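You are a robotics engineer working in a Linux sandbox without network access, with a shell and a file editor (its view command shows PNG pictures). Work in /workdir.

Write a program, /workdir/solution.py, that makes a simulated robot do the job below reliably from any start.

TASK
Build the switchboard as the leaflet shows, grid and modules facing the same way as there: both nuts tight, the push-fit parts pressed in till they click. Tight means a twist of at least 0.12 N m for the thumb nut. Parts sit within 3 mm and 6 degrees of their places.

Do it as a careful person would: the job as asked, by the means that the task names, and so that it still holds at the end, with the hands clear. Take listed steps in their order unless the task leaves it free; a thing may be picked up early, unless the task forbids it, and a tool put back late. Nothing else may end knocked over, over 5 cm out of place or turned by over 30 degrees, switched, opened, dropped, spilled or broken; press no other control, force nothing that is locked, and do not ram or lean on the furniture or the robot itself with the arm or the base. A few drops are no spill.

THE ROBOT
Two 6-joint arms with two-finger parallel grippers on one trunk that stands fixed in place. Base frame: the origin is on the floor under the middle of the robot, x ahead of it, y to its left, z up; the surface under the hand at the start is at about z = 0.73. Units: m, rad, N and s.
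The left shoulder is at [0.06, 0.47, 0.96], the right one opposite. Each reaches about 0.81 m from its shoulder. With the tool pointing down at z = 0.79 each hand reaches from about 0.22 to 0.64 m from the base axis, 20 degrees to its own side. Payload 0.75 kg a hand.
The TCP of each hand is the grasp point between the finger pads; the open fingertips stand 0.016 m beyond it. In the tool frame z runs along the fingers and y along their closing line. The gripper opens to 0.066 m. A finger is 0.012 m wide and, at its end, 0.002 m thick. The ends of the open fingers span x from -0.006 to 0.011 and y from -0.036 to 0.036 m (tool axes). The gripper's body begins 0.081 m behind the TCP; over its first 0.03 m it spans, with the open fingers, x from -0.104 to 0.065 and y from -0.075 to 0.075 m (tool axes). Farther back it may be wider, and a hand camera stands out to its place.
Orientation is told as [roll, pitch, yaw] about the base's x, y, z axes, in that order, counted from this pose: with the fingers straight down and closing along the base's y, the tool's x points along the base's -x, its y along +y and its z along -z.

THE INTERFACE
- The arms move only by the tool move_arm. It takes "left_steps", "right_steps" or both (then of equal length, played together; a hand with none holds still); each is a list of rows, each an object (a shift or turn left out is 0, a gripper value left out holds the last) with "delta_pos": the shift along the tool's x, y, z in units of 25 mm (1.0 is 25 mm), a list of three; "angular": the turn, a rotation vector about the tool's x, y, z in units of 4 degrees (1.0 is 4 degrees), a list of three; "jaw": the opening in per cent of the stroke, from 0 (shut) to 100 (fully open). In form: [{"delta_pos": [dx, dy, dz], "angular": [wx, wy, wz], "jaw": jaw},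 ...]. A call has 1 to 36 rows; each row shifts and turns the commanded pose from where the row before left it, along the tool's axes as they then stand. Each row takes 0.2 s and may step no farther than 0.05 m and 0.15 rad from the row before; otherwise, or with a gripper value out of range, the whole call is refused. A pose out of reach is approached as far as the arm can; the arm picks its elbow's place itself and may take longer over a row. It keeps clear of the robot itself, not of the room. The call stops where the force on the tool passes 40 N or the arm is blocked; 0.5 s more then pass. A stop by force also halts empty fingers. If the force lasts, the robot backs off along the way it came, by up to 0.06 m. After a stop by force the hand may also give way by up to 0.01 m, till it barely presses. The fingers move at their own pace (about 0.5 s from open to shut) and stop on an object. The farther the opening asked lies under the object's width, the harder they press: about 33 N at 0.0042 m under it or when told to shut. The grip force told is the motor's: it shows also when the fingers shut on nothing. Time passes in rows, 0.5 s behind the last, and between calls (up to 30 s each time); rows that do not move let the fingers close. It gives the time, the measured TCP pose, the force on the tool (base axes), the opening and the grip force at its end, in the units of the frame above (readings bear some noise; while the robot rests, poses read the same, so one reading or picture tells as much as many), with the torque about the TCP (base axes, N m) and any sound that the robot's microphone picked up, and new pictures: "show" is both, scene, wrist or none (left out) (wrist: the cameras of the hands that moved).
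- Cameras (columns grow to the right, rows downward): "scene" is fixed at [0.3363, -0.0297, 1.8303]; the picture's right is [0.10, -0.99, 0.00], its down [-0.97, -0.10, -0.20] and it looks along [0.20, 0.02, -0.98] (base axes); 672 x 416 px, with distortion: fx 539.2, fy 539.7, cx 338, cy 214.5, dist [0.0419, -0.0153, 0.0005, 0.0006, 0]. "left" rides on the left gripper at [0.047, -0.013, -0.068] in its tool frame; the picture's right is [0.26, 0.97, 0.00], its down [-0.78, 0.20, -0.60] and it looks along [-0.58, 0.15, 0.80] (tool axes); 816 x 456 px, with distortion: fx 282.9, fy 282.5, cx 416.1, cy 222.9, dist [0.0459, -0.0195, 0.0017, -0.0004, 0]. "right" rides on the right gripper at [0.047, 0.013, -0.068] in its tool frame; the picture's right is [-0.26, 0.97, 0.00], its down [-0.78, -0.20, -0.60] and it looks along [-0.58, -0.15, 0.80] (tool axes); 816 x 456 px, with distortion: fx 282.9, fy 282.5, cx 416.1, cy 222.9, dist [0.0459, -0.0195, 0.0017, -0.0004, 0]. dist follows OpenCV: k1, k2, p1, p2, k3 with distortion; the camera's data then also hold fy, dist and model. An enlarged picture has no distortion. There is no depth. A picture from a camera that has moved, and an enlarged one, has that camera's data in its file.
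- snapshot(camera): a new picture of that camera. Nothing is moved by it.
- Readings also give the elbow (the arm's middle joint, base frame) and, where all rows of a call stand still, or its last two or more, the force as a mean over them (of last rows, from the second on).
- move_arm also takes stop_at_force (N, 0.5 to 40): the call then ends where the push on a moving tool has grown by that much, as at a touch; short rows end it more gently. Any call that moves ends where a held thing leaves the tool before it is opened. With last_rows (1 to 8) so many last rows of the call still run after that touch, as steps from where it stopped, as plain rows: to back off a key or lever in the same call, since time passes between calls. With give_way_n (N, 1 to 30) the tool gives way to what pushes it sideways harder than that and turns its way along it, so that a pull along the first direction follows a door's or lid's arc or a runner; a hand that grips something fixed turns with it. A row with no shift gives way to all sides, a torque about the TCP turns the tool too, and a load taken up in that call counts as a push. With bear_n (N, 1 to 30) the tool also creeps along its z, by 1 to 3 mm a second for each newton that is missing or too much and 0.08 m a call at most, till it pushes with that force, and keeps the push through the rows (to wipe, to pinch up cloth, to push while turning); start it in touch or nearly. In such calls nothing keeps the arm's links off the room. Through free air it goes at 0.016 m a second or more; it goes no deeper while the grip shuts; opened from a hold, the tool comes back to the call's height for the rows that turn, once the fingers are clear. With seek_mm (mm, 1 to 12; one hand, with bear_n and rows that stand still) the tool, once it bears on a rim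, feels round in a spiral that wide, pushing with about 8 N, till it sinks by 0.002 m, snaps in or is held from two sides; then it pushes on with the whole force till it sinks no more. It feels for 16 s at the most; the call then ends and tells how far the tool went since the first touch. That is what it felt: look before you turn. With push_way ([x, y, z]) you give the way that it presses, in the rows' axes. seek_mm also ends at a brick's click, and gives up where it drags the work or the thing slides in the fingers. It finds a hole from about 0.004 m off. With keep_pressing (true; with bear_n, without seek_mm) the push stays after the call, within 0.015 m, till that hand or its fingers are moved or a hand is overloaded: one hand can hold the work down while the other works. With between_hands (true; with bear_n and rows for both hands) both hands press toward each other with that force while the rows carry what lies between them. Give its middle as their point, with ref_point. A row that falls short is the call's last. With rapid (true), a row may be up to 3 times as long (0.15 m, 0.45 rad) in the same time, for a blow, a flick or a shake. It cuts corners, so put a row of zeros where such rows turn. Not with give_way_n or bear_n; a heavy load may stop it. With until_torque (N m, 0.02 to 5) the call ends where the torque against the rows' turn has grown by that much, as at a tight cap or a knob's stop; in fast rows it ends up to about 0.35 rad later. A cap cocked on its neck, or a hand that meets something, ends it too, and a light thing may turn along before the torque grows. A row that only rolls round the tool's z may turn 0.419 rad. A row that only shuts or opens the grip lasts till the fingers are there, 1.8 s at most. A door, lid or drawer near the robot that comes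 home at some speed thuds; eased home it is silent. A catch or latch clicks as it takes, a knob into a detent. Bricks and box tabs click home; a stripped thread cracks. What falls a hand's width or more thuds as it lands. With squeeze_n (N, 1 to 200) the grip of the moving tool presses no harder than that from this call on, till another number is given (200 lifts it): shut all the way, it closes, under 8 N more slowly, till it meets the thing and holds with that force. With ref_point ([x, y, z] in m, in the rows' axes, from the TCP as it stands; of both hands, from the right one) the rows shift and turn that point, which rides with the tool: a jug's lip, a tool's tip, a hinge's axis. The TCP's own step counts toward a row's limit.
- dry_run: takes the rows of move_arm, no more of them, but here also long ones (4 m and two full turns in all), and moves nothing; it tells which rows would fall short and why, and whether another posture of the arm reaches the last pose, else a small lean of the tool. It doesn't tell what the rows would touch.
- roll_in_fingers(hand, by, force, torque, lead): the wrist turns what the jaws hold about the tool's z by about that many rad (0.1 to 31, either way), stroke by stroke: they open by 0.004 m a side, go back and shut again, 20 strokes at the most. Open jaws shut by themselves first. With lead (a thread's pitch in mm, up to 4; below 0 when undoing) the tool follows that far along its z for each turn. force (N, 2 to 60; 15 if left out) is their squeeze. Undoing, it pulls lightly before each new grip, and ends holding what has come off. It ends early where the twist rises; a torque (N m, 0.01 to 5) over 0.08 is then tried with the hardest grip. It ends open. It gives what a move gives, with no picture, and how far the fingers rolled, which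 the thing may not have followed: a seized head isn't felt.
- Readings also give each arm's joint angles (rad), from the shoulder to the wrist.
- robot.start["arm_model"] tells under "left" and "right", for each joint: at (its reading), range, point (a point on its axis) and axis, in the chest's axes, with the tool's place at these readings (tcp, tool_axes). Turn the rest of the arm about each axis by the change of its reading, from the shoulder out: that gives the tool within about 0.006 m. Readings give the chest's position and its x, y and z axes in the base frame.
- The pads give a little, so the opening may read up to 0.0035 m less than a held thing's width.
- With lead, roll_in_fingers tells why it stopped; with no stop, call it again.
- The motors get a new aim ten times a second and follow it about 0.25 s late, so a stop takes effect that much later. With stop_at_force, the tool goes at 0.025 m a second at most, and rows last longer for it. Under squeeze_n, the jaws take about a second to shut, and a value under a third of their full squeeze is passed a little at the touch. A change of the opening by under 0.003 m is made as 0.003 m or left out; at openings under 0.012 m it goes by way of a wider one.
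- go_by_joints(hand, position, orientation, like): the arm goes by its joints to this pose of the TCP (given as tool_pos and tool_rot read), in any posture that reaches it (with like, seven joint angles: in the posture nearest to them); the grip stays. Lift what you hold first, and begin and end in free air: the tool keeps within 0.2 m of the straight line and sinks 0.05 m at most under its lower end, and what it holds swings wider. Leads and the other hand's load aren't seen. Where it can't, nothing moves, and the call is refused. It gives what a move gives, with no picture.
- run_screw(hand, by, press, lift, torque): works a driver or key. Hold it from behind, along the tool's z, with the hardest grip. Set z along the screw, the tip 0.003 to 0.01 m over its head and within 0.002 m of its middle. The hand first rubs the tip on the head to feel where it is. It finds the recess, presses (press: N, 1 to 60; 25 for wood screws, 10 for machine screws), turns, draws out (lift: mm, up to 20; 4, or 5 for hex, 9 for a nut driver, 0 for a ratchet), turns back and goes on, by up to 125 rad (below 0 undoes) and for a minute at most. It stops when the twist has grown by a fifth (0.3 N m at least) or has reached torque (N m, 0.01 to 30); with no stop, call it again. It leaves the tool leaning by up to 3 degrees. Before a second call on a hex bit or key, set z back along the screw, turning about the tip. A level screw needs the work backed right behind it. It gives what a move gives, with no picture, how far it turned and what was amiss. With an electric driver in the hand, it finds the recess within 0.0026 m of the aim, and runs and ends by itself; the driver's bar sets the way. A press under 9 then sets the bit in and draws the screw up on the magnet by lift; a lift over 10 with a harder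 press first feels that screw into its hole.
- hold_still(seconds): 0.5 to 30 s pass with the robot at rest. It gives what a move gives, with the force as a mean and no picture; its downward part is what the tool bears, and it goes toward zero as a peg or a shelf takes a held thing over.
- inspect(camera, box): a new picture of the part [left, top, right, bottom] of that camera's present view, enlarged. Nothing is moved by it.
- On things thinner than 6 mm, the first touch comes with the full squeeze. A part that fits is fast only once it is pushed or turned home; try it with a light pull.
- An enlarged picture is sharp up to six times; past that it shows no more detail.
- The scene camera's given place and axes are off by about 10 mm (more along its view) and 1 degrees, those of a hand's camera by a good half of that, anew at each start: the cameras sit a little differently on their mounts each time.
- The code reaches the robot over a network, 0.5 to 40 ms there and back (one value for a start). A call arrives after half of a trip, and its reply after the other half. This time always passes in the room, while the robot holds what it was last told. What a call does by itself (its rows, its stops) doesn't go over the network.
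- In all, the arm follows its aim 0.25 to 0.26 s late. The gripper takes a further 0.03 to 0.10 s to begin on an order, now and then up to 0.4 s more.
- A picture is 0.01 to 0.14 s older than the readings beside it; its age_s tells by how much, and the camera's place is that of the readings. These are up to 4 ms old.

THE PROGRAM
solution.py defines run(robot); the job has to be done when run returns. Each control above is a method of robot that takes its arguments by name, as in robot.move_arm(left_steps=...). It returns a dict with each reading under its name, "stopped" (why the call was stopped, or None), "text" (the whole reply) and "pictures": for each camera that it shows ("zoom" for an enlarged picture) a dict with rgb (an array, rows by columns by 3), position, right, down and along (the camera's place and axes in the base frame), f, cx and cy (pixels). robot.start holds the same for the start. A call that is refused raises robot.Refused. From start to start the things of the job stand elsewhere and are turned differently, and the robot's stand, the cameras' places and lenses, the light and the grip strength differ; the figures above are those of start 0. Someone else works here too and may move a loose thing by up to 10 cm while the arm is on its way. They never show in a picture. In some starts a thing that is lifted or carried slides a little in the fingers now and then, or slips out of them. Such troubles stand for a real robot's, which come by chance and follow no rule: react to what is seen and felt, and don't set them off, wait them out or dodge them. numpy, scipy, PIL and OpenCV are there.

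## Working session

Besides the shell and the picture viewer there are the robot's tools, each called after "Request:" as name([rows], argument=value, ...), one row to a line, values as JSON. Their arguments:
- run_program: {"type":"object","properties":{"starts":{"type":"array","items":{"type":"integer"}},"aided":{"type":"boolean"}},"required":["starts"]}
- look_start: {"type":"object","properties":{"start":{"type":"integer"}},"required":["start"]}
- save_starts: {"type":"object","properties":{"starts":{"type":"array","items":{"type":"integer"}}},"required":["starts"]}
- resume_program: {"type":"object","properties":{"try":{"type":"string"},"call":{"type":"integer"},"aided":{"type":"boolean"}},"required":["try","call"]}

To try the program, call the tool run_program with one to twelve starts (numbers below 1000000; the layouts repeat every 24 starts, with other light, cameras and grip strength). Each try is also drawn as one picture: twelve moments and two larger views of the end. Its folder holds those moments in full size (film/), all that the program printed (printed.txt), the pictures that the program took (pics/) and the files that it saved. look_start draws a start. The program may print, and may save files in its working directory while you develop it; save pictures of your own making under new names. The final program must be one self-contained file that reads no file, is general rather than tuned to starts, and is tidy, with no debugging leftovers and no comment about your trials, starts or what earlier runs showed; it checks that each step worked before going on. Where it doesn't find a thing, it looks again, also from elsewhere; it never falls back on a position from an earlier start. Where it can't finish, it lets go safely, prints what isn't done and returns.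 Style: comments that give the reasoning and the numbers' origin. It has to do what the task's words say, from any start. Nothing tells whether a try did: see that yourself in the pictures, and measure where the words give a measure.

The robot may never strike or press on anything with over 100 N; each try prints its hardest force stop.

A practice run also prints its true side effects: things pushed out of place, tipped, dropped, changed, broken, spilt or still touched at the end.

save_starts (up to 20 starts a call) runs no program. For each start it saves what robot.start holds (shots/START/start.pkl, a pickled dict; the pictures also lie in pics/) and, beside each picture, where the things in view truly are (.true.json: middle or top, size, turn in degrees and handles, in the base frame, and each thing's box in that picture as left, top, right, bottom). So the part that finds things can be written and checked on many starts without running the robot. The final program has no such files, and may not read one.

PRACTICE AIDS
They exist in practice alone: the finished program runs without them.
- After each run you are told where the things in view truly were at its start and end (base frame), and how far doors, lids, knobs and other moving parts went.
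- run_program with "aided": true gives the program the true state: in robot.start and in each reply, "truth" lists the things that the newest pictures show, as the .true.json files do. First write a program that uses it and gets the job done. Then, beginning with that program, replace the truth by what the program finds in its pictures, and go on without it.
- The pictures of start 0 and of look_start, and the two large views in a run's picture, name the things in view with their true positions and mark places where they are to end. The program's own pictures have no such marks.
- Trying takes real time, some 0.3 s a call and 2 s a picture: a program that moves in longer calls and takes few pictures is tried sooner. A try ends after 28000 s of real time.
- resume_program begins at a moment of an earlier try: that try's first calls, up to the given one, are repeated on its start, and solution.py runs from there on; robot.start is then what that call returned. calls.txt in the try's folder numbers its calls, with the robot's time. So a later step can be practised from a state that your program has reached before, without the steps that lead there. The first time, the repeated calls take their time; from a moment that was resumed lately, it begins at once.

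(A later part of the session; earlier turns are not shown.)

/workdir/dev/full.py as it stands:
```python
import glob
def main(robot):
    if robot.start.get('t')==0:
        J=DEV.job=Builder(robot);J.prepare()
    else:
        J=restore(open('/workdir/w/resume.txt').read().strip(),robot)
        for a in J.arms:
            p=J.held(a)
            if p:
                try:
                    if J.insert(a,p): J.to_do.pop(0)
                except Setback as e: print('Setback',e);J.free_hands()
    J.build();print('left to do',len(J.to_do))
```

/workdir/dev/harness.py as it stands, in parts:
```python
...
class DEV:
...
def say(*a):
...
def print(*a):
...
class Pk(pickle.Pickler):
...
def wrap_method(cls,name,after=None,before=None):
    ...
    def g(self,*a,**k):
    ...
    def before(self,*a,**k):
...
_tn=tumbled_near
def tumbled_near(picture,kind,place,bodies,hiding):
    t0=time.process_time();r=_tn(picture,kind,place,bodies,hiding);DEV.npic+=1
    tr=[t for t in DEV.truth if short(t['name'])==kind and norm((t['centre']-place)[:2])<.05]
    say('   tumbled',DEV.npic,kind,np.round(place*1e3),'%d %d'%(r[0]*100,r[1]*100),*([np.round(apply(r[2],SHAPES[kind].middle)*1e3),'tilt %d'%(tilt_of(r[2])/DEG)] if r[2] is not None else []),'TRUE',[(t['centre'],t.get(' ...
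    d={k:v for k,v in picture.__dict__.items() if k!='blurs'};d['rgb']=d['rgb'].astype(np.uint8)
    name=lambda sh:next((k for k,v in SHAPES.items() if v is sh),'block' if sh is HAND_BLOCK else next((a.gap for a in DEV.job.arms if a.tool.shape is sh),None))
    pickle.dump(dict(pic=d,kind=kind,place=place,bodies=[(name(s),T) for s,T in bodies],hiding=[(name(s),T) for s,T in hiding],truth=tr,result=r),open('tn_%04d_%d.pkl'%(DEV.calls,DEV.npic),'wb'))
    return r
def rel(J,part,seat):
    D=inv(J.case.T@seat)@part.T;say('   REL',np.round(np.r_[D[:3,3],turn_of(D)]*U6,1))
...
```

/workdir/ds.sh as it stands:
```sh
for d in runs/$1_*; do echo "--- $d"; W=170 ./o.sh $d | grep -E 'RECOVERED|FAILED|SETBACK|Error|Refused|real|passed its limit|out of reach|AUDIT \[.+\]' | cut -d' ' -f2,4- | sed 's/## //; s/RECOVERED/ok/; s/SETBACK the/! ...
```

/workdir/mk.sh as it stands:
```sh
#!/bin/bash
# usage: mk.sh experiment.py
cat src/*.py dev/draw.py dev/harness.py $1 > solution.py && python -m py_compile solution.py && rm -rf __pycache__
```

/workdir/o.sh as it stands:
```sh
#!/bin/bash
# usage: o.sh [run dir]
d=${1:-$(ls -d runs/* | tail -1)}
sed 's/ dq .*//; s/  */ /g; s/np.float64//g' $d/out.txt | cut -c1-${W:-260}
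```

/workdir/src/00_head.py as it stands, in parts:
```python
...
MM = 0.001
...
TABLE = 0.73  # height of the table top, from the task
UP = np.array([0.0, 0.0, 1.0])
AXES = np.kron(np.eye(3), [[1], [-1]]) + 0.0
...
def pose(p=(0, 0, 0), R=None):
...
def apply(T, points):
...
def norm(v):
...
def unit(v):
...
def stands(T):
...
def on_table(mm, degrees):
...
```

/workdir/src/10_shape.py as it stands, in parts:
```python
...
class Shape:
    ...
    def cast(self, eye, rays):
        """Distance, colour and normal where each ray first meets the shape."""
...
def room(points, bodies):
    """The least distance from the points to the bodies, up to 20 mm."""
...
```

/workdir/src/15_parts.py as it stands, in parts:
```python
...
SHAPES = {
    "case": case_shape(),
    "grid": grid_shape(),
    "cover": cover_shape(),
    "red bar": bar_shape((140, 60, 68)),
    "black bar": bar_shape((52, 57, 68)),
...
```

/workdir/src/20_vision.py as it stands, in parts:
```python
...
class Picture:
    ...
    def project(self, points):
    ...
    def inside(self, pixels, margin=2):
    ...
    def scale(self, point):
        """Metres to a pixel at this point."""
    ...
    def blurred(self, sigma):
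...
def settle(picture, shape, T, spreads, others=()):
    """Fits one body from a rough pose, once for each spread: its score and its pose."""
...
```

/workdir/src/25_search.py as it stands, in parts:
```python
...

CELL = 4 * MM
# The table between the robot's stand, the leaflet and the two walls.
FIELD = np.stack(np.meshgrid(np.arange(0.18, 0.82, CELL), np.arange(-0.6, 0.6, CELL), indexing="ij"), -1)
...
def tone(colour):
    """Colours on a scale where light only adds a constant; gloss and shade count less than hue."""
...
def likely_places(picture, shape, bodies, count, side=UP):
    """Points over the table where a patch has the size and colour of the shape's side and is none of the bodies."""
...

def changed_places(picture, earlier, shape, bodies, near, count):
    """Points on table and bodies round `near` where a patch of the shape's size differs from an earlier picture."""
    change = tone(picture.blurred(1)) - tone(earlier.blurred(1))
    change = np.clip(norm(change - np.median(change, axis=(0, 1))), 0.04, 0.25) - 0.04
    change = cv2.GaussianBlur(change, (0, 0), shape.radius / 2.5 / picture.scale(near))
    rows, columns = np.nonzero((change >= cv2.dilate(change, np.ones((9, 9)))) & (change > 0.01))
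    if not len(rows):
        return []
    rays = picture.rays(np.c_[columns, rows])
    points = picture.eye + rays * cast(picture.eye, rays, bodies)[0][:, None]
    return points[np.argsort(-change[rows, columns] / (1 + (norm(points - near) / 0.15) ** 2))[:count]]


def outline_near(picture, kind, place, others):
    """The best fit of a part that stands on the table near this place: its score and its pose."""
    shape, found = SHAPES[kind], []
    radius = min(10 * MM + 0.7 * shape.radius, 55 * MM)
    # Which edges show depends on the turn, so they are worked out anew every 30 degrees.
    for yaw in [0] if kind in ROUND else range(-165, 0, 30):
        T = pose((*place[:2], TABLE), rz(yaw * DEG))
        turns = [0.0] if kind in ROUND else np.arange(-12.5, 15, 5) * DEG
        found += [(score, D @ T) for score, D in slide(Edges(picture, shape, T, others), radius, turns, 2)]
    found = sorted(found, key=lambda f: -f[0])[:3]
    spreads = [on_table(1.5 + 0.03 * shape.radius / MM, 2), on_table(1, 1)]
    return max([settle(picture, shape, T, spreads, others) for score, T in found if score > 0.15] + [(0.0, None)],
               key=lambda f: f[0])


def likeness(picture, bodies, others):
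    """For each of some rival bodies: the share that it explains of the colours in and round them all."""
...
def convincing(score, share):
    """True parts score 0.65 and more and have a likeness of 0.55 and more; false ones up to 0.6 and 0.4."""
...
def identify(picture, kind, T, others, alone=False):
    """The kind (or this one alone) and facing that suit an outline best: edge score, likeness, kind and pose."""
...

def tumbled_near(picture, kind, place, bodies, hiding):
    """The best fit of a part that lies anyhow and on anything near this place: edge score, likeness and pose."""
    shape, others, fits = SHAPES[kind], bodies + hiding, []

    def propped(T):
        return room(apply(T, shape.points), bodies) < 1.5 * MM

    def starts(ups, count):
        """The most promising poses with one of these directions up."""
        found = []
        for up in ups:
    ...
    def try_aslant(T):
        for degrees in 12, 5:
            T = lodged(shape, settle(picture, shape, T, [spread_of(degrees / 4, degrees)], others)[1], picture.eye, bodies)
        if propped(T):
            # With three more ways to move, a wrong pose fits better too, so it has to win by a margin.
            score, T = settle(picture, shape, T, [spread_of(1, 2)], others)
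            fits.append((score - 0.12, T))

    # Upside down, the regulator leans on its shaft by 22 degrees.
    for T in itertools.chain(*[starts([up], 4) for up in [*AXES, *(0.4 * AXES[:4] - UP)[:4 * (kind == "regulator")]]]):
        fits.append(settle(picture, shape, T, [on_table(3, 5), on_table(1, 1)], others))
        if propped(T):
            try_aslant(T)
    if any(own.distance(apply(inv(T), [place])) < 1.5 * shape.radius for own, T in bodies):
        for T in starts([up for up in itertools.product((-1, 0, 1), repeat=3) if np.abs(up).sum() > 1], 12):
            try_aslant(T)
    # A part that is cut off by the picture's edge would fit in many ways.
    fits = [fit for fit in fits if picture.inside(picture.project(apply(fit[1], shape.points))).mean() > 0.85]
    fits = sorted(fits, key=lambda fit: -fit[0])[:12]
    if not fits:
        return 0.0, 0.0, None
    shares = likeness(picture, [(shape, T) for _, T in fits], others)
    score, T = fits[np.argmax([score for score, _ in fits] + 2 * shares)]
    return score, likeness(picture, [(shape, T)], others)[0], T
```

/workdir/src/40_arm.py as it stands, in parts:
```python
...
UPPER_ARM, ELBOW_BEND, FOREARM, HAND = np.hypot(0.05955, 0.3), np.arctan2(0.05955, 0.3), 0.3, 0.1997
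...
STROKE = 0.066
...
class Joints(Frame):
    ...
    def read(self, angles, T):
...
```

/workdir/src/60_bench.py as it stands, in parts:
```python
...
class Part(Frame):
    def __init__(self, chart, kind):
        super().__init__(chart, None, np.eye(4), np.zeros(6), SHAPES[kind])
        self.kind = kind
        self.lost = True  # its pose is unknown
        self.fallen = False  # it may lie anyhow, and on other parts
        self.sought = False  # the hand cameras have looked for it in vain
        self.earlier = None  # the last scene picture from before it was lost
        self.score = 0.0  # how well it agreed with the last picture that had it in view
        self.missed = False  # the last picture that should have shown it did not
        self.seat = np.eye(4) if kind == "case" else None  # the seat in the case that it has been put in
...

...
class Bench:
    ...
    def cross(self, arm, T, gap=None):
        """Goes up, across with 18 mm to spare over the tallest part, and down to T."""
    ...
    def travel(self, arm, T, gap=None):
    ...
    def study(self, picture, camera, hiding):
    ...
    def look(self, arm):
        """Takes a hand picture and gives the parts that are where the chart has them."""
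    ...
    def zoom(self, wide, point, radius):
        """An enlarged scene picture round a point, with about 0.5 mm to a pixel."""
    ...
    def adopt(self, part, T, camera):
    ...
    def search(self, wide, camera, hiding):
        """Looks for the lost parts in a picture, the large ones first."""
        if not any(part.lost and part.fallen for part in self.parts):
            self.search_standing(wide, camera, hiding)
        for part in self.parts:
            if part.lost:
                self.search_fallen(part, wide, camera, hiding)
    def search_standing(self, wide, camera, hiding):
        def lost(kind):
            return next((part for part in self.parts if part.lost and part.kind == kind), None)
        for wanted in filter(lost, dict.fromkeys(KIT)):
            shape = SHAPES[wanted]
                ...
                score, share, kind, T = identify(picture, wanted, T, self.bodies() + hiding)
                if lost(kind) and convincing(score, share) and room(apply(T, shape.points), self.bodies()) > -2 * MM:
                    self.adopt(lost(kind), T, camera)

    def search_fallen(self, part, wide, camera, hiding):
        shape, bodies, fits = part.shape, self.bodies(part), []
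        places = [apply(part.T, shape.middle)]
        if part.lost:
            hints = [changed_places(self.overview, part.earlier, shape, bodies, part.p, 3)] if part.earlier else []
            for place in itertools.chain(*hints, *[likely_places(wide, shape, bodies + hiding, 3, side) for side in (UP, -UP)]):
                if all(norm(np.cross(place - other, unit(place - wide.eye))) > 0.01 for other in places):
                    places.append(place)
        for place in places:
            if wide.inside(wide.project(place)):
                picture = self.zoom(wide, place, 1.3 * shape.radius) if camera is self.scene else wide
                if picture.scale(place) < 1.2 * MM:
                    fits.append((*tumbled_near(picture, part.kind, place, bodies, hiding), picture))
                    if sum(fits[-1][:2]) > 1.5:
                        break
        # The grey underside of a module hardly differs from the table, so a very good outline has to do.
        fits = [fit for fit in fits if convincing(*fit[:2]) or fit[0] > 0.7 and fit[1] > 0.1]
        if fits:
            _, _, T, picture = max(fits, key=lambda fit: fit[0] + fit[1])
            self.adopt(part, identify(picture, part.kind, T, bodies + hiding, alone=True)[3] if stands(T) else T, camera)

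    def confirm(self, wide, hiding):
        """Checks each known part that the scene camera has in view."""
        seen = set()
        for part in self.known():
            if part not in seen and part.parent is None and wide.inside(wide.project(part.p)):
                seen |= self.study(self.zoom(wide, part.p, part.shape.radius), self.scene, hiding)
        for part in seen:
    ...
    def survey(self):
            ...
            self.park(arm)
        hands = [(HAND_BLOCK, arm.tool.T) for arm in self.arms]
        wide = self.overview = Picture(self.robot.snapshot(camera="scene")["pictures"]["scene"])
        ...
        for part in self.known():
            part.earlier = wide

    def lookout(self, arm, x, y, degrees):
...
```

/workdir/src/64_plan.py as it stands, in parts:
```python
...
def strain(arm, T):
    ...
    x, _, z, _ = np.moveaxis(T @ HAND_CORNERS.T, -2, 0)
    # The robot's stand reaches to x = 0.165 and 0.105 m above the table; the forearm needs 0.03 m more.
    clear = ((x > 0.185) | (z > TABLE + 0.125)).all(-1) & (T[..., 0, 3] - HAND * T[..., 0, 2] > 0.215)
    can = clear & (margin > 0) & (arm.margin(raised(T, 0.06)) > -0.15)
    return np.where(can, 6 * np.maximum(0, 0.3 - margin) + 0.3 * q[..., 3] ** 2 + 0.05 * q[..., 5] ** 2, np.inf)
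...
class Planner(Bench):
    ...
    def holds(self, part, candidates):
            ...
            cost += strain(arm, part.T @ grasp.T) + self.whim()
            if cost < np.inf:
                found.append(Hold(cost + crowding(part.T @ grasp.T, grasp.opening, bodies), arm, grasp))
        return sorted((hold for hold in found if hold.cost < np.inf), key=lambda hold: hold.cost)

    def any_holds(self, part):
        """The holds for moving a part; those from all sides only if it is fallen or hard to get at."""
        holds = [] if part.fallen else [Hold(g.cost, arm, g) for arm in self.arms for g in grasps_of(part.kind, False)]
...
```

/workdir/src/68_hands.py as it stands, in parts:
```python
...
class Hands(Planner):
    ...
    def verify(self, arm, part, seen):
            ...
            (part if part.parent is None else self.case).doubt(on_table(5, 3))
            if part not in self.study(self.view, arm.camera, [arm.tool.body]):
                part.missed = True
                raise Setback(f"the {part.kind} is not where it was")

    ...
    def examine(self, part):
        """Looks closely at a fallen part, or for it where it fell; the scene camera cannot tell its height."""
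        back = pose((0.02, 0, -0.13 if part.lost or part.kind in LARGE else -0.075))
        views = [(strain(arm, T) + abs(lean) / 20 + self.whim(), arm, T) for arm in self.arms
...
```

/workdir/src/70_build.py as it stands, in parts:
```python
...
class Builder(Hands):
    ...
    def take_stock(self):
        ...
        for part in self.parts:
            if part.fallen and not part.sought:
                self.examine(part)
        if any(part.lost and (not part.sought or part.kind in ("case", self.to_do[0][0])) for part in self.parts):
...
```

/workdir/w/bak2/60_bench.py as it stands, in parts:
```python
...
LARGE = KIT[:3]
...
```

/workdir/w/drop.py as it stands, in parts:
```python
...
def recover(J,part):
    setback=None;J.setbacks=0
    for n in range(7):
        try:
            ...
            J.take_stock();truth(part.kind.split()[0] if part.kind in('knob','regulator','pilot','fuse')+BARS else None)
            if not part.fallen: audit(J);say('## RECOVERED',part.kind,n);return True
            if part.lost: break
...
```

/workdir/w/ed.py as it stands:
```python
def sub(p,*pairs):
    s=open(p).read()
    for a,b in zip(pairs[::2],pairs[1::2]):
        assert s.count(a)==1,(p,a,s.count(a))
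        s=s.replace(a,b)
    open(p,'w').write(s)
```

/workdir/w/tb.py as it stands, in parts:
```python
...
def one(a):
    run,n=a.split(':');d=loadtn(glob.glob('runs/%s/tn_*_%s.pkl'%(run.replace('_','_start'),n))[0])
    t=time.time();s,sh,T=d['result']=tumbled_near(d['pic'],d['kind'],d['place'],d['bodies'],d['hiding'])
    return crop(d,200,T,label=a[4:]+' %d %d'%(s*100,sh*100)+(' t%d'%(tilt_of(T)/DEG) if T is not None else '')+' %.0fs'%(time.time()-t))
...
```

View /workdir/w/a.png

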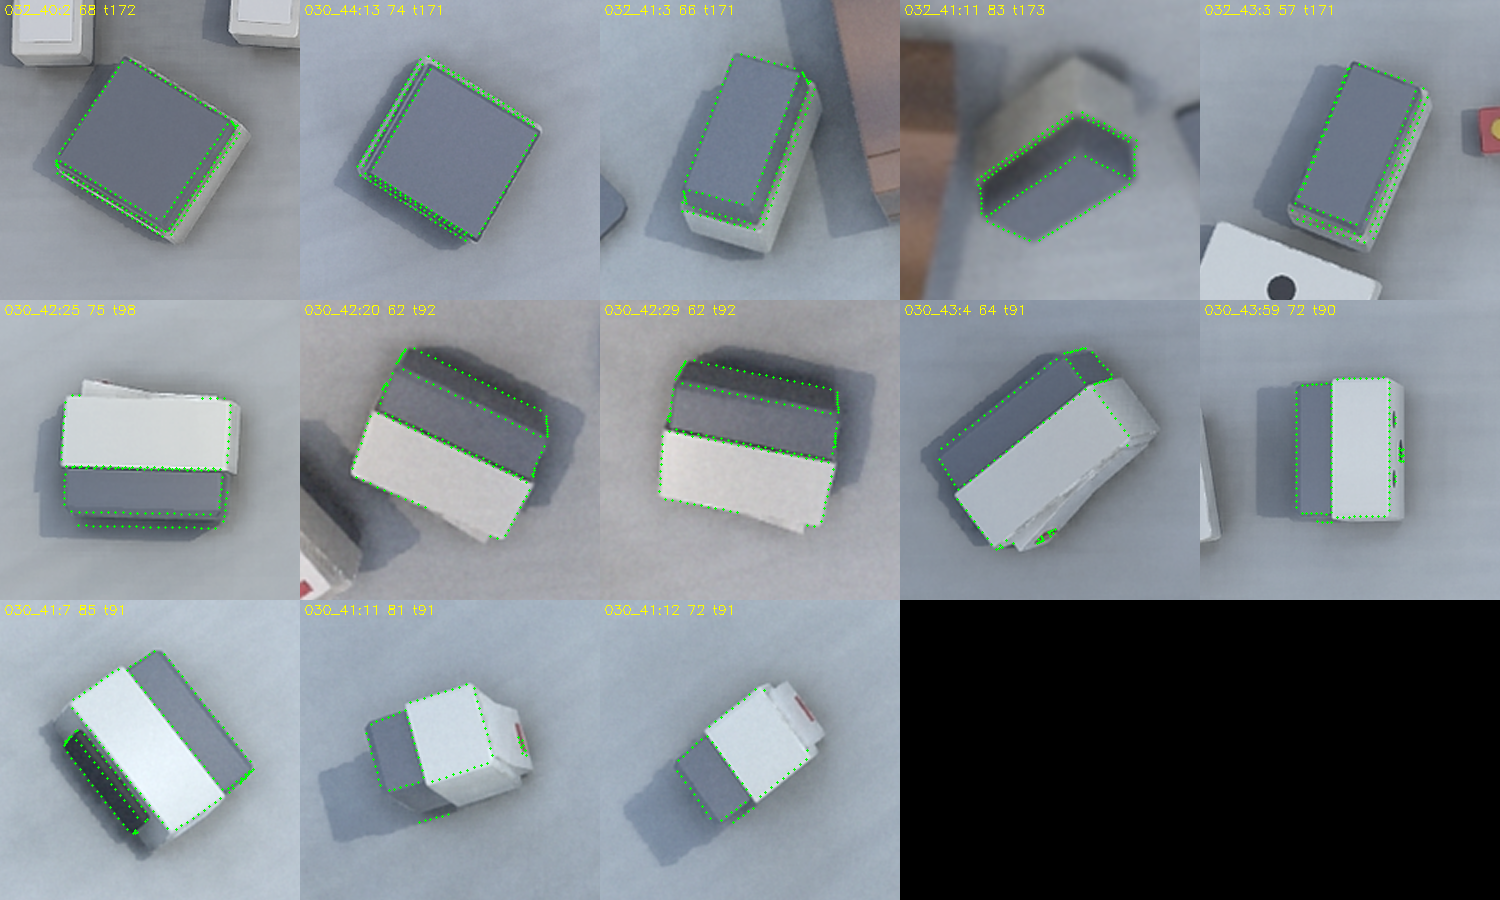

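```bash
cd /workdir && cat > /tmp/e.py <<'EOF'
exec(open('/workdir/w/ed.py').read())
s=open('src/25_search.py').read()
a=s.index('def changed_places');b=s.index('def outline_near')
s=s[:a]+'''def changes(picture, earlier):
    """How much each pixel differs from an earlier picture, from 0 (by grain alone) to 1."""
    change = tone(picture.blurred(1)) - tone(earlier.blurred(1))
    return np.clip((norm(change - np.median(change, axis=(0, 1))) - 0.04) / 0.1, 0, 1)


def changed_places(picture, change, shape, bodies, near, count):
    """Points on table and bodies round `near` where a patch of the shape's size has changed."""
    change = cv2.GaussianBlur(change, (0, 0), shape.radius / 2.5 / picture.scale(near))
    rows, columns = np.nonzero((change >= cv2.dilate(change, np.ones((9, 9)))) & (change > 0.1))
    if not len(rows):
        return []
    rays = picture.rays(np.c_[columns, rows])
    points = picture.eye + rays * cast(picture.eye, rays, bodies)[0][:, None]
    return points[np.argsort(-change[rows, columns] / (1 + (norm(points - near) / 0.15) ** 2))[:count]]


'''+s[b:]
a=s.index('    fits = sorted(fits, key=lambda fit: -fit[0])[:12]')
s=s[:a]+'''    return judged(picture, shape, sorted(fits, key=lambda fit: -fit[0])[:12], others)


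'''
open('src/25_search.py','w').write(s)
sub('src/25_search.py','''def tumbled_near(picture, kind, place, bodies, hiding):
    """The best fit of a part that lies anyhow and on anything near this place: edge score, likeness and pose."""
''','''def judged(picture, shape, fits, others):
    """Guesses for rival fits; their merit counts the colours twice, for edges favour the pose that shows fewest."""
    shares = likeness(picture, [(shape, T) for _, T in fits], others) if fits else []
    return [Guess(score + 2 * share, score, share, T) for (score, T), share in zip(fits, shares)]


def tumbled_near(picture, kind, place, bodies, hiding):
    """Guesses for a part that lies anyhow and on anything near this place."""
''','''    # Upside down, the regulator leans on its shaft by 22 degrees.
    for T in itertools.chain(*[starts([up], 4) for up in [*AXES, *(0.4 * AXES[:4] - UP)[:4 * (kind == "regulator")]]]):
''','''    # Upside down, the regulator leans on its shaft by 22 degrees, a switch on its rocker by 6.
    overturned = {"regulator": 0.4 * AXES[:4], "switch": 0.1 * AXES[2:3]}.get(kind, 0 * AXES[:1]) - UP
    for T in itertools.chain(*[starts([up], 4) for up in [*AXES[:5], *overturned]]):
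''','''CELL = 4 * MM
''','''Guess = collections.namedtuple("Guess", "merit score share T")
CELL = 4 * MM
''')
s=open('src/60_bench.py').read()
a=s.index('    def search_fallen');b=s.index('    def confirm')
s=s[:a]+'''    def search_fallen(self, part, wide, camera, hiding):
        shape, bodies, last = part.shape, self.bodies(), apply(part.T, part.shape.middle)
        change, places, guesses = changes(self.overview, part.earlier or self.overview), [], []

        def plausible(guess):
            """Among so many poses, false ones fit on other things; but there the scene is as it was before."""
            points = apply(guess.T, shape.middle + 0.7 * (shape.points - shape.middle))
            pixels = self.overview.project(points)
            shown = self.overview.inside(pixels) & (cast(self.overview.eye, unit(points - self.overview.eye), self.hands)[3] < 0)
            if not part.earlier or shown.mean() < 0.5 or norm(points.mean(0) - part.whence) < shape.radius:
                return convincing(guess.score, guess.share)
            return guess.score > 0.4 and guess.merit > 0.9 and change[tuple(pixels[shown, ::-1].round().astype(int).T)].mean() > 0.45

        for place in itertools.chain(changed_places(self.overview, change, shape, bodies, last, 4), [last],
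                                     *[likely_places(wide, shape, bodies + hiding, 2, side) for side in (UP, -UP)]):
            if wide.inside(wide.project(place)) and all(norm(np.cross(place - other, unit(place - wide.eye))) > 0.01 for other in places):
                places.append(place)
                picture = self.zoom(wide, place, 1.3 * shape.radius) if camera is self.scene else wide
                if picture.scale(place) < 1.2 * MM:
                    guesses += filter(plausible, tumbled_near(picture, part.kind, place, bodies, hiding))
                if any(guess.merit > 2.2 for guess in guesses):
                    break
        part.guesses = sorted(guesses, key=lambda guess: -guess.merit)[:12]
        if guesses:
            self.adopt(part, part.guesses[0].T, camera)

'''+s[b:]
open('src/60_bench.py','w').write(s)
sub('src/60_bench.py','''        if not any(part.lost and part.fallen for part in self.parts):
            self.search_standing(wide, camera, hiding)
''','''        self.search_standing(wide, camera, hiding)
''','''            return next((part for part in self.parts if part.lost and part.kind == kind), None)
''','''            return next((part for part in self.parts if part.lost and not part.fallen and part.kind == kind), None)
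        # A side of a fallen part can pass for a smaller one that stands.
        wary = 0.15 * any(part.lost and part.fallen for part in self.parts)
''','''                if lost(kind) and convincing(score, share) and room(apply(T, shape.points), self.bodies()) > -2 * MM:
                    self.adopt(lost(kind), T, camera)
''','''                free = room(apply(T, shape.points), self.bodies()) > -2 * MM
                if lost(kind) and free and convincing(score - wary, share - wary):
                    self.adopt(lost(kind), T, camera)
''','''        self.earlier = None  # the last scene picture from before it was lost
''','''        self.earlier = self.whence = None  # the last scene picture from before it was lost, and its place then
        self.guesses = []  # rival poses that a second view has yet to decide between
''','''            part.earlier = wide
''','''            if not part.guesses:
                part.earlier, part.whence = wide, apply(part.T, part.shape.middle)
''','''        hands = [(HAND''','''        hands = self.hands = [(HAND''')
sub('src/68_hands.py','''        if cost < np.inf:
            self.travel(arm, T, STROKE)
            part.lost = part not in self.look(arm)
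            self.search_fallen(part, self.view, arm.camera, [arm.tool.body])
            self.study(self.view, arm.camera, [arm.tool.body])
''','''        if cost == np.inf:
            return
        self.travel(arm, T, STROKE)
        part.lost = True
        self.look(arm)
        others = self.bodies() + [arm.tool.body]
        fits = [settle(self.view, part.shape, guess.T, [on_table(3, 3), on_table(1, 1)], others) for guess in part.guesses]
        both = [(first.merit + second.merit, second.T) for first, second
                in zip(part.guesses, judged(self.view, part.shape, fits, others)) if second.score > 0.3]
        if both:
            self.adopt(part, max(both, key=lambda guess: guess[0])[1], arm.camera)
        else:
            self.search_fallen(part, self.view, arm.camera, [arm.tool.body])
        part.guesses = []
        self.study(self.view, arm.camera, [arm.tool.body])
''','-0.13 if part.lost or part.kind in LARGE else -0.075','-0.13 if part.lost or part.kind in LARGE else -0.09',
'''            if part not in self.study(self.view, arm.camera, [arm.tool.body]):
                part.missed = True
''','''            # The dark sides of fallen parts show poorly in the hand's shadow.
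            if part not in self.study(self.view, arm.camera, [arm.tool.body]) and not (part.fallen and part.score > 0.33):
                part.missed = True
''')
sub('src/70_build.py','''            if part.fallen and not part.sought:
''','''            if part.guesses or part.lost and part.fallen and not part.sought:
''')
sub('src/64_plan.py','''    # The robot's stand reaches to x = 0.165 and 0.105 m above the table; the forearm needs 0.03 m more.
    clear = ((x > 0.185) | (z > TABLE + 0.125)).all(-1) & (T[..., 0, 3] - HAND * T[..., 0, 2] > 0.215)
''','''    wrist = T[..., :3, 3] - HAND * T[..., :3, 2]
    # The robot's stand reaches to x = 0.165 and 0.105 m above the table; the nearer wall is at y = 0.61.
    clear = ((x > 0.185) | (z > TABLE + 0.125)).all(-1) & (wrist[..., 0] > 0.215) & (np.abs(wrist[..., 1]) < 0.52)
''')
s=open('dev/harness.py').read()
s=s.replace("r=_tn(picture,kind,place,bodies,hiding);DEV","R=_tn(picture,kind,place,bodies,hiding);r=tuple(max(R,key=lambda g:g.merit,default=(0,0,0,None))[1:]);DEV").replace("DEV.npic),'wb'))\n    return r","DEV.npic),'wb'))\n    return R")
s=s.replace("def rel(J","wrap_method(Builder,'adopt',lambda J,r,b,part,T,cam:say('   adopt',part.kind,np.round(apply(T,part.shape.middle)*1e3),'up',T[2,:3]) if DEV.calls>45 else 0)\ndef rel(J")
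open('dev/harness.py','w').write(s)
sub('w/drop.py','range(7)','range(9)','if not part.fallen: audit','if not part.fallen and not part.lost: audit')
sub('w/tb.py',"tumbled_near(d['pic'],d['kind'],d['place'],d['bodies'],d['hiding'])","max(tumbled_near(d['pic'],d['kind'],d['place'],d['bodies'],d['hiding']),key=lambda g:g.merit,default=(0,0,0,None))[1:]")
EOF
python /tmp/e.py; ./mk.sh w/drop.py; python - <<'EOF'
exec(open('w/lib.py').read())
s=SHAPES['switch'];faces = ConvexHull(s.hull - s.middle).equations;print(-faces[faces[:,2]>.95,:3])
EOF
OMP_NUM_THREADS=1 timeout 560 python w/tb.py 032_40:2 032_41:{3,11} 032_43:{3,14,56} 032_45:2
```

```text
[[ 0.04  0.12 -0.99]
 [-0.21  0.08 -0.97]
 [-0.04  0.12 -0.99]
 [ 0.21  0.08 -0.97]
 [-0.11 -0.   -0.99]
 [ 0.11  0.   -0.99]
 [-0.    0.14 -0.99]
 [-0.    0.14 -0.99]
 [-0.    0.12 -0.99]
 [-0.    0.12 -0.99]
 [-0.   -0.   -1.  ]
 [-0.   -0.   -1.  ]
 [-0.   -0.21 -0.98]
 [-0.   -0.21 -0.98]]
```

View /workdir/w/a.png

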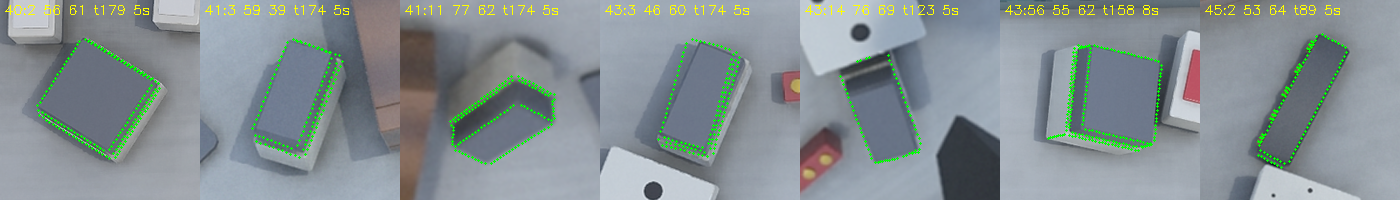

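```bash
cd /workdir && cat > /tmp/e.py <<'EOF'
exec(open('/workdir/w/ed.py').read())
sub('src/25_search.py','''        fits.append(settle(picture, shape, T, [on_table(3, 5), on_table(1, 1)], others))
''','''        score, level = settle(picture, shape, T, [on_table(3, 5), on_table(1, 1)], others)
        if stands(level) and score > 0.3:
            score, _, _, level = identify(picture, kind, level, others, alone=True)
        fits.append((score, level))
''')
EOF
python /tmp/e.py; ./mk.sh w/drop.py
```

```text
(no output)
```

Request:
run_program(starts=[40,41,42,43,45], aided=true)

```text
start 40: the program ran to its end; ended at 651 s after 708 calls; force stops 0; side effects: none; picture: runs/033_start40/film.png
truly, at the start (base frame, m): switchboard case middle [0.601, -0.021, 0.755], turned -92.0 degrees; module grid middle [0.702, 0.229, 0.737], turned -84.0 degrees; red terminal bar middle [0.443, 0.04, 0.738], turned -95.0 degrees; black terminal bar middle [0.476, -0.08, 0.738], turned -71.0 degrees; thumb nut middle [0.462, -0.153, 0.735], turned -92.0 degrees; thumb nut middle [0.433, -0.196, 0.735], turned -112.0 degrees; pilot module middle [0.567, -0.29, 0.746], turned -87.0 degrees; switch module middle [0.548, 0.321, 0.747], turned -81.0 degrees; switch module middle [0.584, 0.255, 0.747], turned -91.0 degrees; fan regulator middle [0.549, -0.184, 0.749], turned -84.0 degrees; fuse module middle [0.493, -0.328, 0.746], turned -95.0 degrees; switch module middle [0.555, 0.204, 0.747], turned -99.0 degrees; outlet module middle [0.396, 0.178, 0.745], turned -87.0 degrees; outlet module middle [0.466, 0.247, 0.745], turned -76.0 degrees; switch module middle [0.502, 0.122, 0.747], turned -97.0 degrees; regulator knob middle [0.487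, -0.283, 0.737], turned -110.0 degrees
truly, at the end (base frame, m): switchboard case middle [0.601, -0.021, 0.755], turned -92.0 degrees; module grid middle [0.702, 0.229, 0.737], turned -84.0 degrees; red terminal bar middle [0.443, 0.04, 0.738], turned -95.0 degrees; black terminal bar middle [0.476, -0.08, 0.738], turned -71.0 degrees; thumb nut middle [0.462, -0.153, 0.735], turned -92.0 degrees; thumb nut middle [0.433, -0.196, 0.735], turned -112.0 degrees; pilot module middle [0.567, -0.29, 0.746], turned -87.0 degrees; switch module middle [0.548, 0.321, 0.747], turned -81.0 degrees; switch module middle [0.586, 0.256, 0.747], turned -92.0 degrees; fan regulator middle [0.563, -0.208, 0.749], turned -152.0 degrees; fuse module middle [0.493, -0.328, 0.746], turned -95.0 degrees; switch module middle [0.582, 0.198, 0.747], turned -127.0 degrees; outlet module middle [0.396, 0.178, 0.745], turned -87.0 degrees; outlet module middle [0.392, 0.301, 0.745], turned 0.0 degrees; switch module middle [0.453, 0.42, 0.747], turned -2.0 degrees; regulator knob middle [0.329, -0.197, 0.742], turned -148.0 degrees

start 41: the program ran to its end; ended at 493 s after 437 calls; force stops 0; side effects: none; picture: runs/033_start41/film.png
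truly, at the start (base frame, m): switchboard case middle [0.644, -0.015, 0.755], turned -112.0 degrees; module grid middle [0.708, 0.269, 0.737], turned -80.0 degrees; red terminal bar middle [0.458, 0.054, 0.738], turned -95.0 degrees; black terminal bar middle [0.458, -0.026, 0.738], turned -101.0 degrees; thumb nut middle [0.462, -0.129, 0.735], turned -62.0 degrees; thumb nut middle [0.508, -0.218, 0.735], turned -59.0 degrees; pilot module middle [0.561, -0.259, 0.746], turned -92.0 degrees; switch module middle [0.542, 0.314, 0.747], turned -115.0 degrees; switch module middle [0.505, 0.254, 0.747], turned -74.0 degrees; fan regulator middle [0.563, -0.202, 0.749], turned -89.0 degrees; fuse module middle [0.533, -0.342, 0.746], turned -110.0 degrees; switch module middle [0.57, 0.217, 0.747], turned -86.0 degrees; outlet module middle [0.408, 0.275, 0.745], turned -69.0 degrees; outlet module middle [0.477, 0.184, 0.745], turned -51.0 degrees; switch module middle [0.494, 0.121, 0.747], turned -91.0 degrees; regulator knob middle [0.477, -0.297, 0.737], turned -55.0 degrees
truly, at the end (base frame, m):

start 42: the program ran to its end; ended at 667 s after 657 calls; force stops 0; side effects: none; picture: runs/033_start42/film.png
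truly, at the start (base frame, m): switchboard case middle [0.633, -0.004, 0.755], turned -94.0 degrees; module grid middle [0.69, 0.259, 0.737], turned -95.0 degrees; red terminal bar middle [0.481, 0.04, 0.738], turned -71.0 degrees; black terminal bar middle [0.525, -0.092, 0.738], turned -92.0 degrees; thumb nut middle [0.566, -0.151, 0.735], turned -99.0 degrees; thumb nut middle [0.429, -0.171, 0.735], turned -75.0 degrees; pilot module middle [0.585, -0.253, 0.746], turned -79.0 degrees; switch module middle [0.548, 0.345, 0.747], turned -94.0 degrees; switch module middle [0.468, 0.271, 0.747], turned -63.0 degrees; fan regulator middle [0.437, -0.058, 0.749], turned -124.0 degrees; fuse module middle [0.496, -0.322, 0.746], turned -117.0 degrees; switch module middle [0.572, 0.21, 0.747], turned -80.0 degrees; outlet module middle [0.371, 0.176, 0.745], turned -75.0 degrees; outlet module middle [0.492, 0.167, 0.745], turned -59.0 degrees; switch module middle [0.5, 0.101, 0.747], turned -97.0 degrees; regulator knob middle [0.505, -0.175, 0.737], turned -116.0 degrees
truly, at the end (base frame, m): switchboard case middle [0.633, -0.004, 0.755], turned -94.0 degrees; module grid middle [0.69, 0.259, 0.737], turned -95.0 degrees; red terminal bar middle [0.328, -0.195, 0.738], turned 29.0 degrees; black terminal bar middle [0.525, -0.092, 0.738], turned -92.0 degrees; thumb nut middle [0.569, -0.149, 0.735], turned -109.0 degrees; thumb nut middle [0.418, -0.216, 0.735], turned 162.0 degrees; pilot module middle [0.349, -0.296, 0.746], turned 60.0 degrees; switch module middle [0.405, 0.364, 0.747], turned -119.0 degrees; switch module middle [0.464, 0.265, 0.747], turned -61.0 degrees; fan regulator middle [0.423, -0.048, 0.749], turned -41.0 degrees; fuse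 module middle [0.496, -0.322, 0.746], turned -117.0 degrees; switch module middle [0.572, 0.21, 0.747], turned -80.0 degrees; outlet module middle [0.371, 0.176, 0.745], turned -75.0 degrees; outlet module middle [0.306, 0.284, 0.745], turned -29.0 degrees; switch module middle [0.5, 0.099, 0.747], turned -97.0 degrees; regulator knob middle [0.33, -0.396, 0.737], turned -165.0 degrees

start 43: the program ran to its end; ended at 421 s after 208 calls; force stops 0; side effects: none; picture: runs/033_start43/film.png
truly, at the start (base frame, m): switchboard case middle [0.605, -0.004, 0.755], turned -99.0 degrees; module grid middle [0.689, 0.252, 0.737], turned -87.0 degrees; red terminal bar middle [0.443, 0.052, 0.738], turned -87.0 degrees; black terminal bar middle [0.457, -0.036, 0.738], turned -88.0 degrees; thumb nut middle [0.424, -0.11, 0.735], turned -105.0 degrees; thumb nut middle [0.486, -0.111, 0.735], turned -83.0 degrees; pilot module middle [0.587, -0.288, 0.746], turned -105.0 degrees; switch module middle [0.472, 0.264, 0.747], turned -114.0 degrees; switch module middle [0.483, 0.216, 0.747], turned -94.0 degrees; fan regulator middle [0.58, -0.183, 0.749], turned -70.0 degrees; fuse module middle [0.5, -0.333, 0.746], turned -74.0 degrees; switch module middle [0.498, 0.146, 0.747], turned -65.0 degrees; outlet module middle [0.389, 0.215, 0.745], turned -80.0 degrees; outlet module middle [0.391, 0.136, 0.745], turned -112.0 degrees; switch module middle [0.573, 0.14, 0.747], turned -95.0 degrees; regulator knob middle [0.401, -0.238, 0.737], turned -123.0 degrees
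truly, at the end (base frame, m): switchboard case middle [0.605, -0.004, 0.755], turned -99.0 degrees; module grid middle [0.689, 0.252, 0.737], turned -87.0 degrees; red terminal bar middle [0.443, 0.052, 0.738], turned -87.0 degrees; black terminal bar middle [0.457, -0.036, 0.738], turned -88.0 degrees; thumb nut middle [0.424, -0.11, 0.735], turned -105.0 degrees; thumb nut middle [0.486, -0.111, 0.735], turned -83.0 degrees; pilot module middle [0.587, -0.288, 0.746], turned -105.0 degrees; switch module middle [0.472, 0.264, 0.747], turned -114.0 degrees; switch module middle [0.483, 0.216, 0.747], turned -94.0 degrees; fan regulator middle [0.58, -0.183, 0.749], turned -70.0 degrees; fuse module middle [0.5, -0.333, 0.746], turned -74.0 degrees; switch module middle [0.431, 0.113, 0.745], turned -109.0 degrees; outlet module middle [0.389, 0.215, 0.745], turned -80.0 degrees; outlet module middle [0.39, 0.137, 0.745], turned -113.0 degrees; switch module middle [0.573, 0.14, 0.747], turned -95.0 degrees; regulator knob middle [0.401, -0.238, 0.737], turned -123.0 degrees

start 45: the program ran to its end; ended at 812 s after 669 calls; force stops 0; side effects: none; picture: runs/033_start45/film.png
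truly, at the start (base frame, m): switchboard case middle [0.62, -0.022, 0.755], turned -90.0 degrees; module grid middle [0.699, 0.235, 0.737], turned -86.0 degrees; red terminal bar middle [0.462, 0.097, 0.738], turned -106.0 degrees; black terminal bar middle [0.506, -0.074, 0.738], turned -71.0 degrees; thumb nut middle [0.578, -0.168, 0.735], turned -74.0 degrees; thumb nut middle [0.455, -0.186, 0.735], turned -74.0 degrees; pilot module middle [0.558, -0.217, 0.746], turned -117.0 degrees; switch module middle [0.503, 0.205, 0.747], turned -94.0 degrees; switch module middle [0.504, 0.266, 0.747], turned -52.0 degrees; fan regulator middle [0.436, -0.054, 0.749], turned -127.0 degrees; fuse module middle [0.477, -0.317, 0.746], turned -108.0 degrees; switch module middle [0.57, 0.205, 0.747], turned -65.0 degrees; outlet module middle [0.383, 0.168, 0.745], turned -57.0 degrees; outlet module middle [0.359, 0.095, 0.745], turned -101.0 degrees; switch module middle [0.457, 0.031, 0.747], turned -79.0 degrees; regulator knob middle [0.473, -0.225, 0.737], turned -80.0 degrees
truly, at the end (base frame, m): switchboard case middle [0.62, -0.022, 0.755], turned -90.0 degrees; module grid middle [0.699, 0.235, 0.737], turned -86.0 degrees; red terminal bar middle [0.462, 0.097, 0.738], turned -106.0 degrees; black terminal bar middle [0.353, -0.218, 0.738], turned 31.0 degrees; thumb nut middle [0.578, -0.165, 0.735], turned -77.0 degrees; thumb nut middle [0.455, -0.186, 0.735], turned -74.0 degrees; pilot module middle [0.395, -0.396, 0.746], turned -89.0 degrees; switch module middle [0.503, 0.205, 0.747], turned -94.0 degrees; switch module middle [0.504, 0.266, 0.747], turned -52.0 degrees; fan regulator middle [0.43, -0.024, 0.749], turned -82.0 degrees;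 fuse module middle [0.478, -0.317, 0.746], turned -108.0 degrees; switch module middle [0.57, 0.205, 0.747], turned -65.0 degrees; outlet module middle [0.377, 0.178, 0.745], turned 123.0 degrees; outlet module middle [0.359, 0.096, 0.745], turned -100.0 degrees; switch module middle [0.362, 0.037, 0.745], turned 6.0 degrees; regulator knob middle [0.454, -0.497, 0.737], turned -43.0 degrees
```

```bash
cd /workdir && ./ds.sh 033
```

```text
--- runs/033_start40
168 ok outlet 2|265 ok switch 2|296 ok regulator 0|708 FAILED knob|708 real 717 s, cpu 122 s|
--- runs/033_start41
158 ok switch 2|187 ok red bar 0|217 AUDIT ['fuse 4mm -179deg']|217 ok fuse 0|279 AUDIT ['fuse 4mm -179deg']|279 ok outlet 1|305 AUDIT ['fuse 4mm -179deg']|305 ok regulator 0|405 AUDIT ['fuse 4mm -179deg']|405 ok knob 2|437 AUDIT ['fuse 4mm -179deg', 'nut 53mm 0deg']|437 ok nut 0|437 real 534 s, cpu 109 s|
--- runs/033_start42
203 AUDIT ['red bar 4mm 180deg']|203 ok red bar 3|269 AUDIT ['pilot 5mm 180deg', 'red bar 5mm 180deg']|269 ok pilot 1|369 AUDIT ['pilot 4mm 180deg', 'red bar 5mm 180deg']|369 ok switch 2|403 AUDIT ['pilot 4mm 180deg', 'red bar 5mm 180deg']|403 ok regulator 0|470 AUDIT ['pilot 4mm 180deg', 'red bar 5mm 180deg']|470 ok outlet 1|522 ! knob slipped out of the fingers|620 AUDIT ['pilot 4mm 180deg', 'red bar 4mm 180deg']|620 ok knob 3|657 AUDIT ['pilot 4mm 180deg', 'red bar 4mm 180deg']|657 ok nut 0|657 real 690 s, cpu 114 s|
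--- runs/033_start43
86 ! switch is not where it was|97 ! switch is not where it was|108 ! switch is not where it was|119 ! switch is not where it was|130 ! switch is not where it was|141 ! switch is not where it was|158 ! fingers did not close on the switch|206 FAILED switch|208 real 518 s, cpu 222 s|
--- runs/033_start45
162 AUDIT ['black bar 4mm -180deg']|162 ok black bar 2|196 AUDIT ['black bar 5mm -180deg']|196 ok outlet 0|321 AUDIT ['black bar 5mm -180deg']|321 ok pilot 2|352 AUDIT ['black bar 5mm -180deg']|352 ok regulator 0|387 ! knob is not where it was|399 ! knob is not where it was|532 AUDIT ['black bar 4mm 180deg']|532 ok knob 5|574 ! switch is not where it was|586 ! switch is not where it was|598 ! switch is not where it was|619 ! fingers did not close on the switch|667 FAILED switch|669 real 887 s, cpu 243 s|
```

```bash
cd /workdir && wc -l src/*.py dev/*.py && cat mk.sh rs.sh o.sh ds.sh sel.sh && ls runs | tail -20
```

```text
   116 src/00_head.py
   120 src/10_shape.py
   117 src/15_parts.py
   259 src/20_vision.py
   187 src/25_search.py
    93 src/30_chart.py
   238 src/40_arm.py
    78 src/50_grasp.py
   227 src/60_bench.py
   150 src/64_plan.py
   133 src/68_hands.py
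   230 src/70_build.py
    39 dev/base0.py
    23 dev/draw.py
    41 dev/e1.py
    54 dev/e2.py
    13 dev/full.py
    65 dev/geo.py
   110 dev/harness.py
    32 dev/kin0.py
  2325 total
#!/bin/bash
# usage: mk.sh experiment.py
cat src/*.py dev/draw.py dev/harness.py $1 > solution.py && python -m py_compile solution.py && rm -rf __pycache__
#!/bin/bash
# usage: rs.sh RUN CALL  -> prepares a resumed build
echo /workdir/runs/$1/cp_$2.pkl > w/resume.txt; ls runs/$1/cp_$2.pkl; ./mk.sh ${3:-dev/full.py}
#!/bin/bash
# usage: o.sh [run dir]
d=${1:-$(ls -d runs/* | tail -1)}
sed 's/ dq .*//; s/  */ /g; s/np.float64//g' $d/out.txt | cut -c1-${W:-260}
for d in runs/$1_*; do echo "--- $d"; W=170 ./o.sh $d | grep -E 'RECOVERED|FAILED|SETBACK|Error|Refused|real|passed its limit|out of reach|AUDIT \[.+\]' | cut -d' ' -f2,4- | sed 's/## //; s/RECOVERED/ok/; s/SETBACK the/!/'| cut -c1-70 | head -30 | tr '\n' '|'; echo; done
W=${W:-170} ./o.sh runs/$1 | awk -v a=$2 -v b=$3 '$1>=a && $1<=b'
029_start38
029_start39
030_start40
030_start41
030_start42
030_start43
030_start44
030_start45
031_start40
032_start40
032_start41
032_start42
032_start43
032_start44
032_start45
033_start40
033_start41
033_start42
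033_start43
033_start45
```

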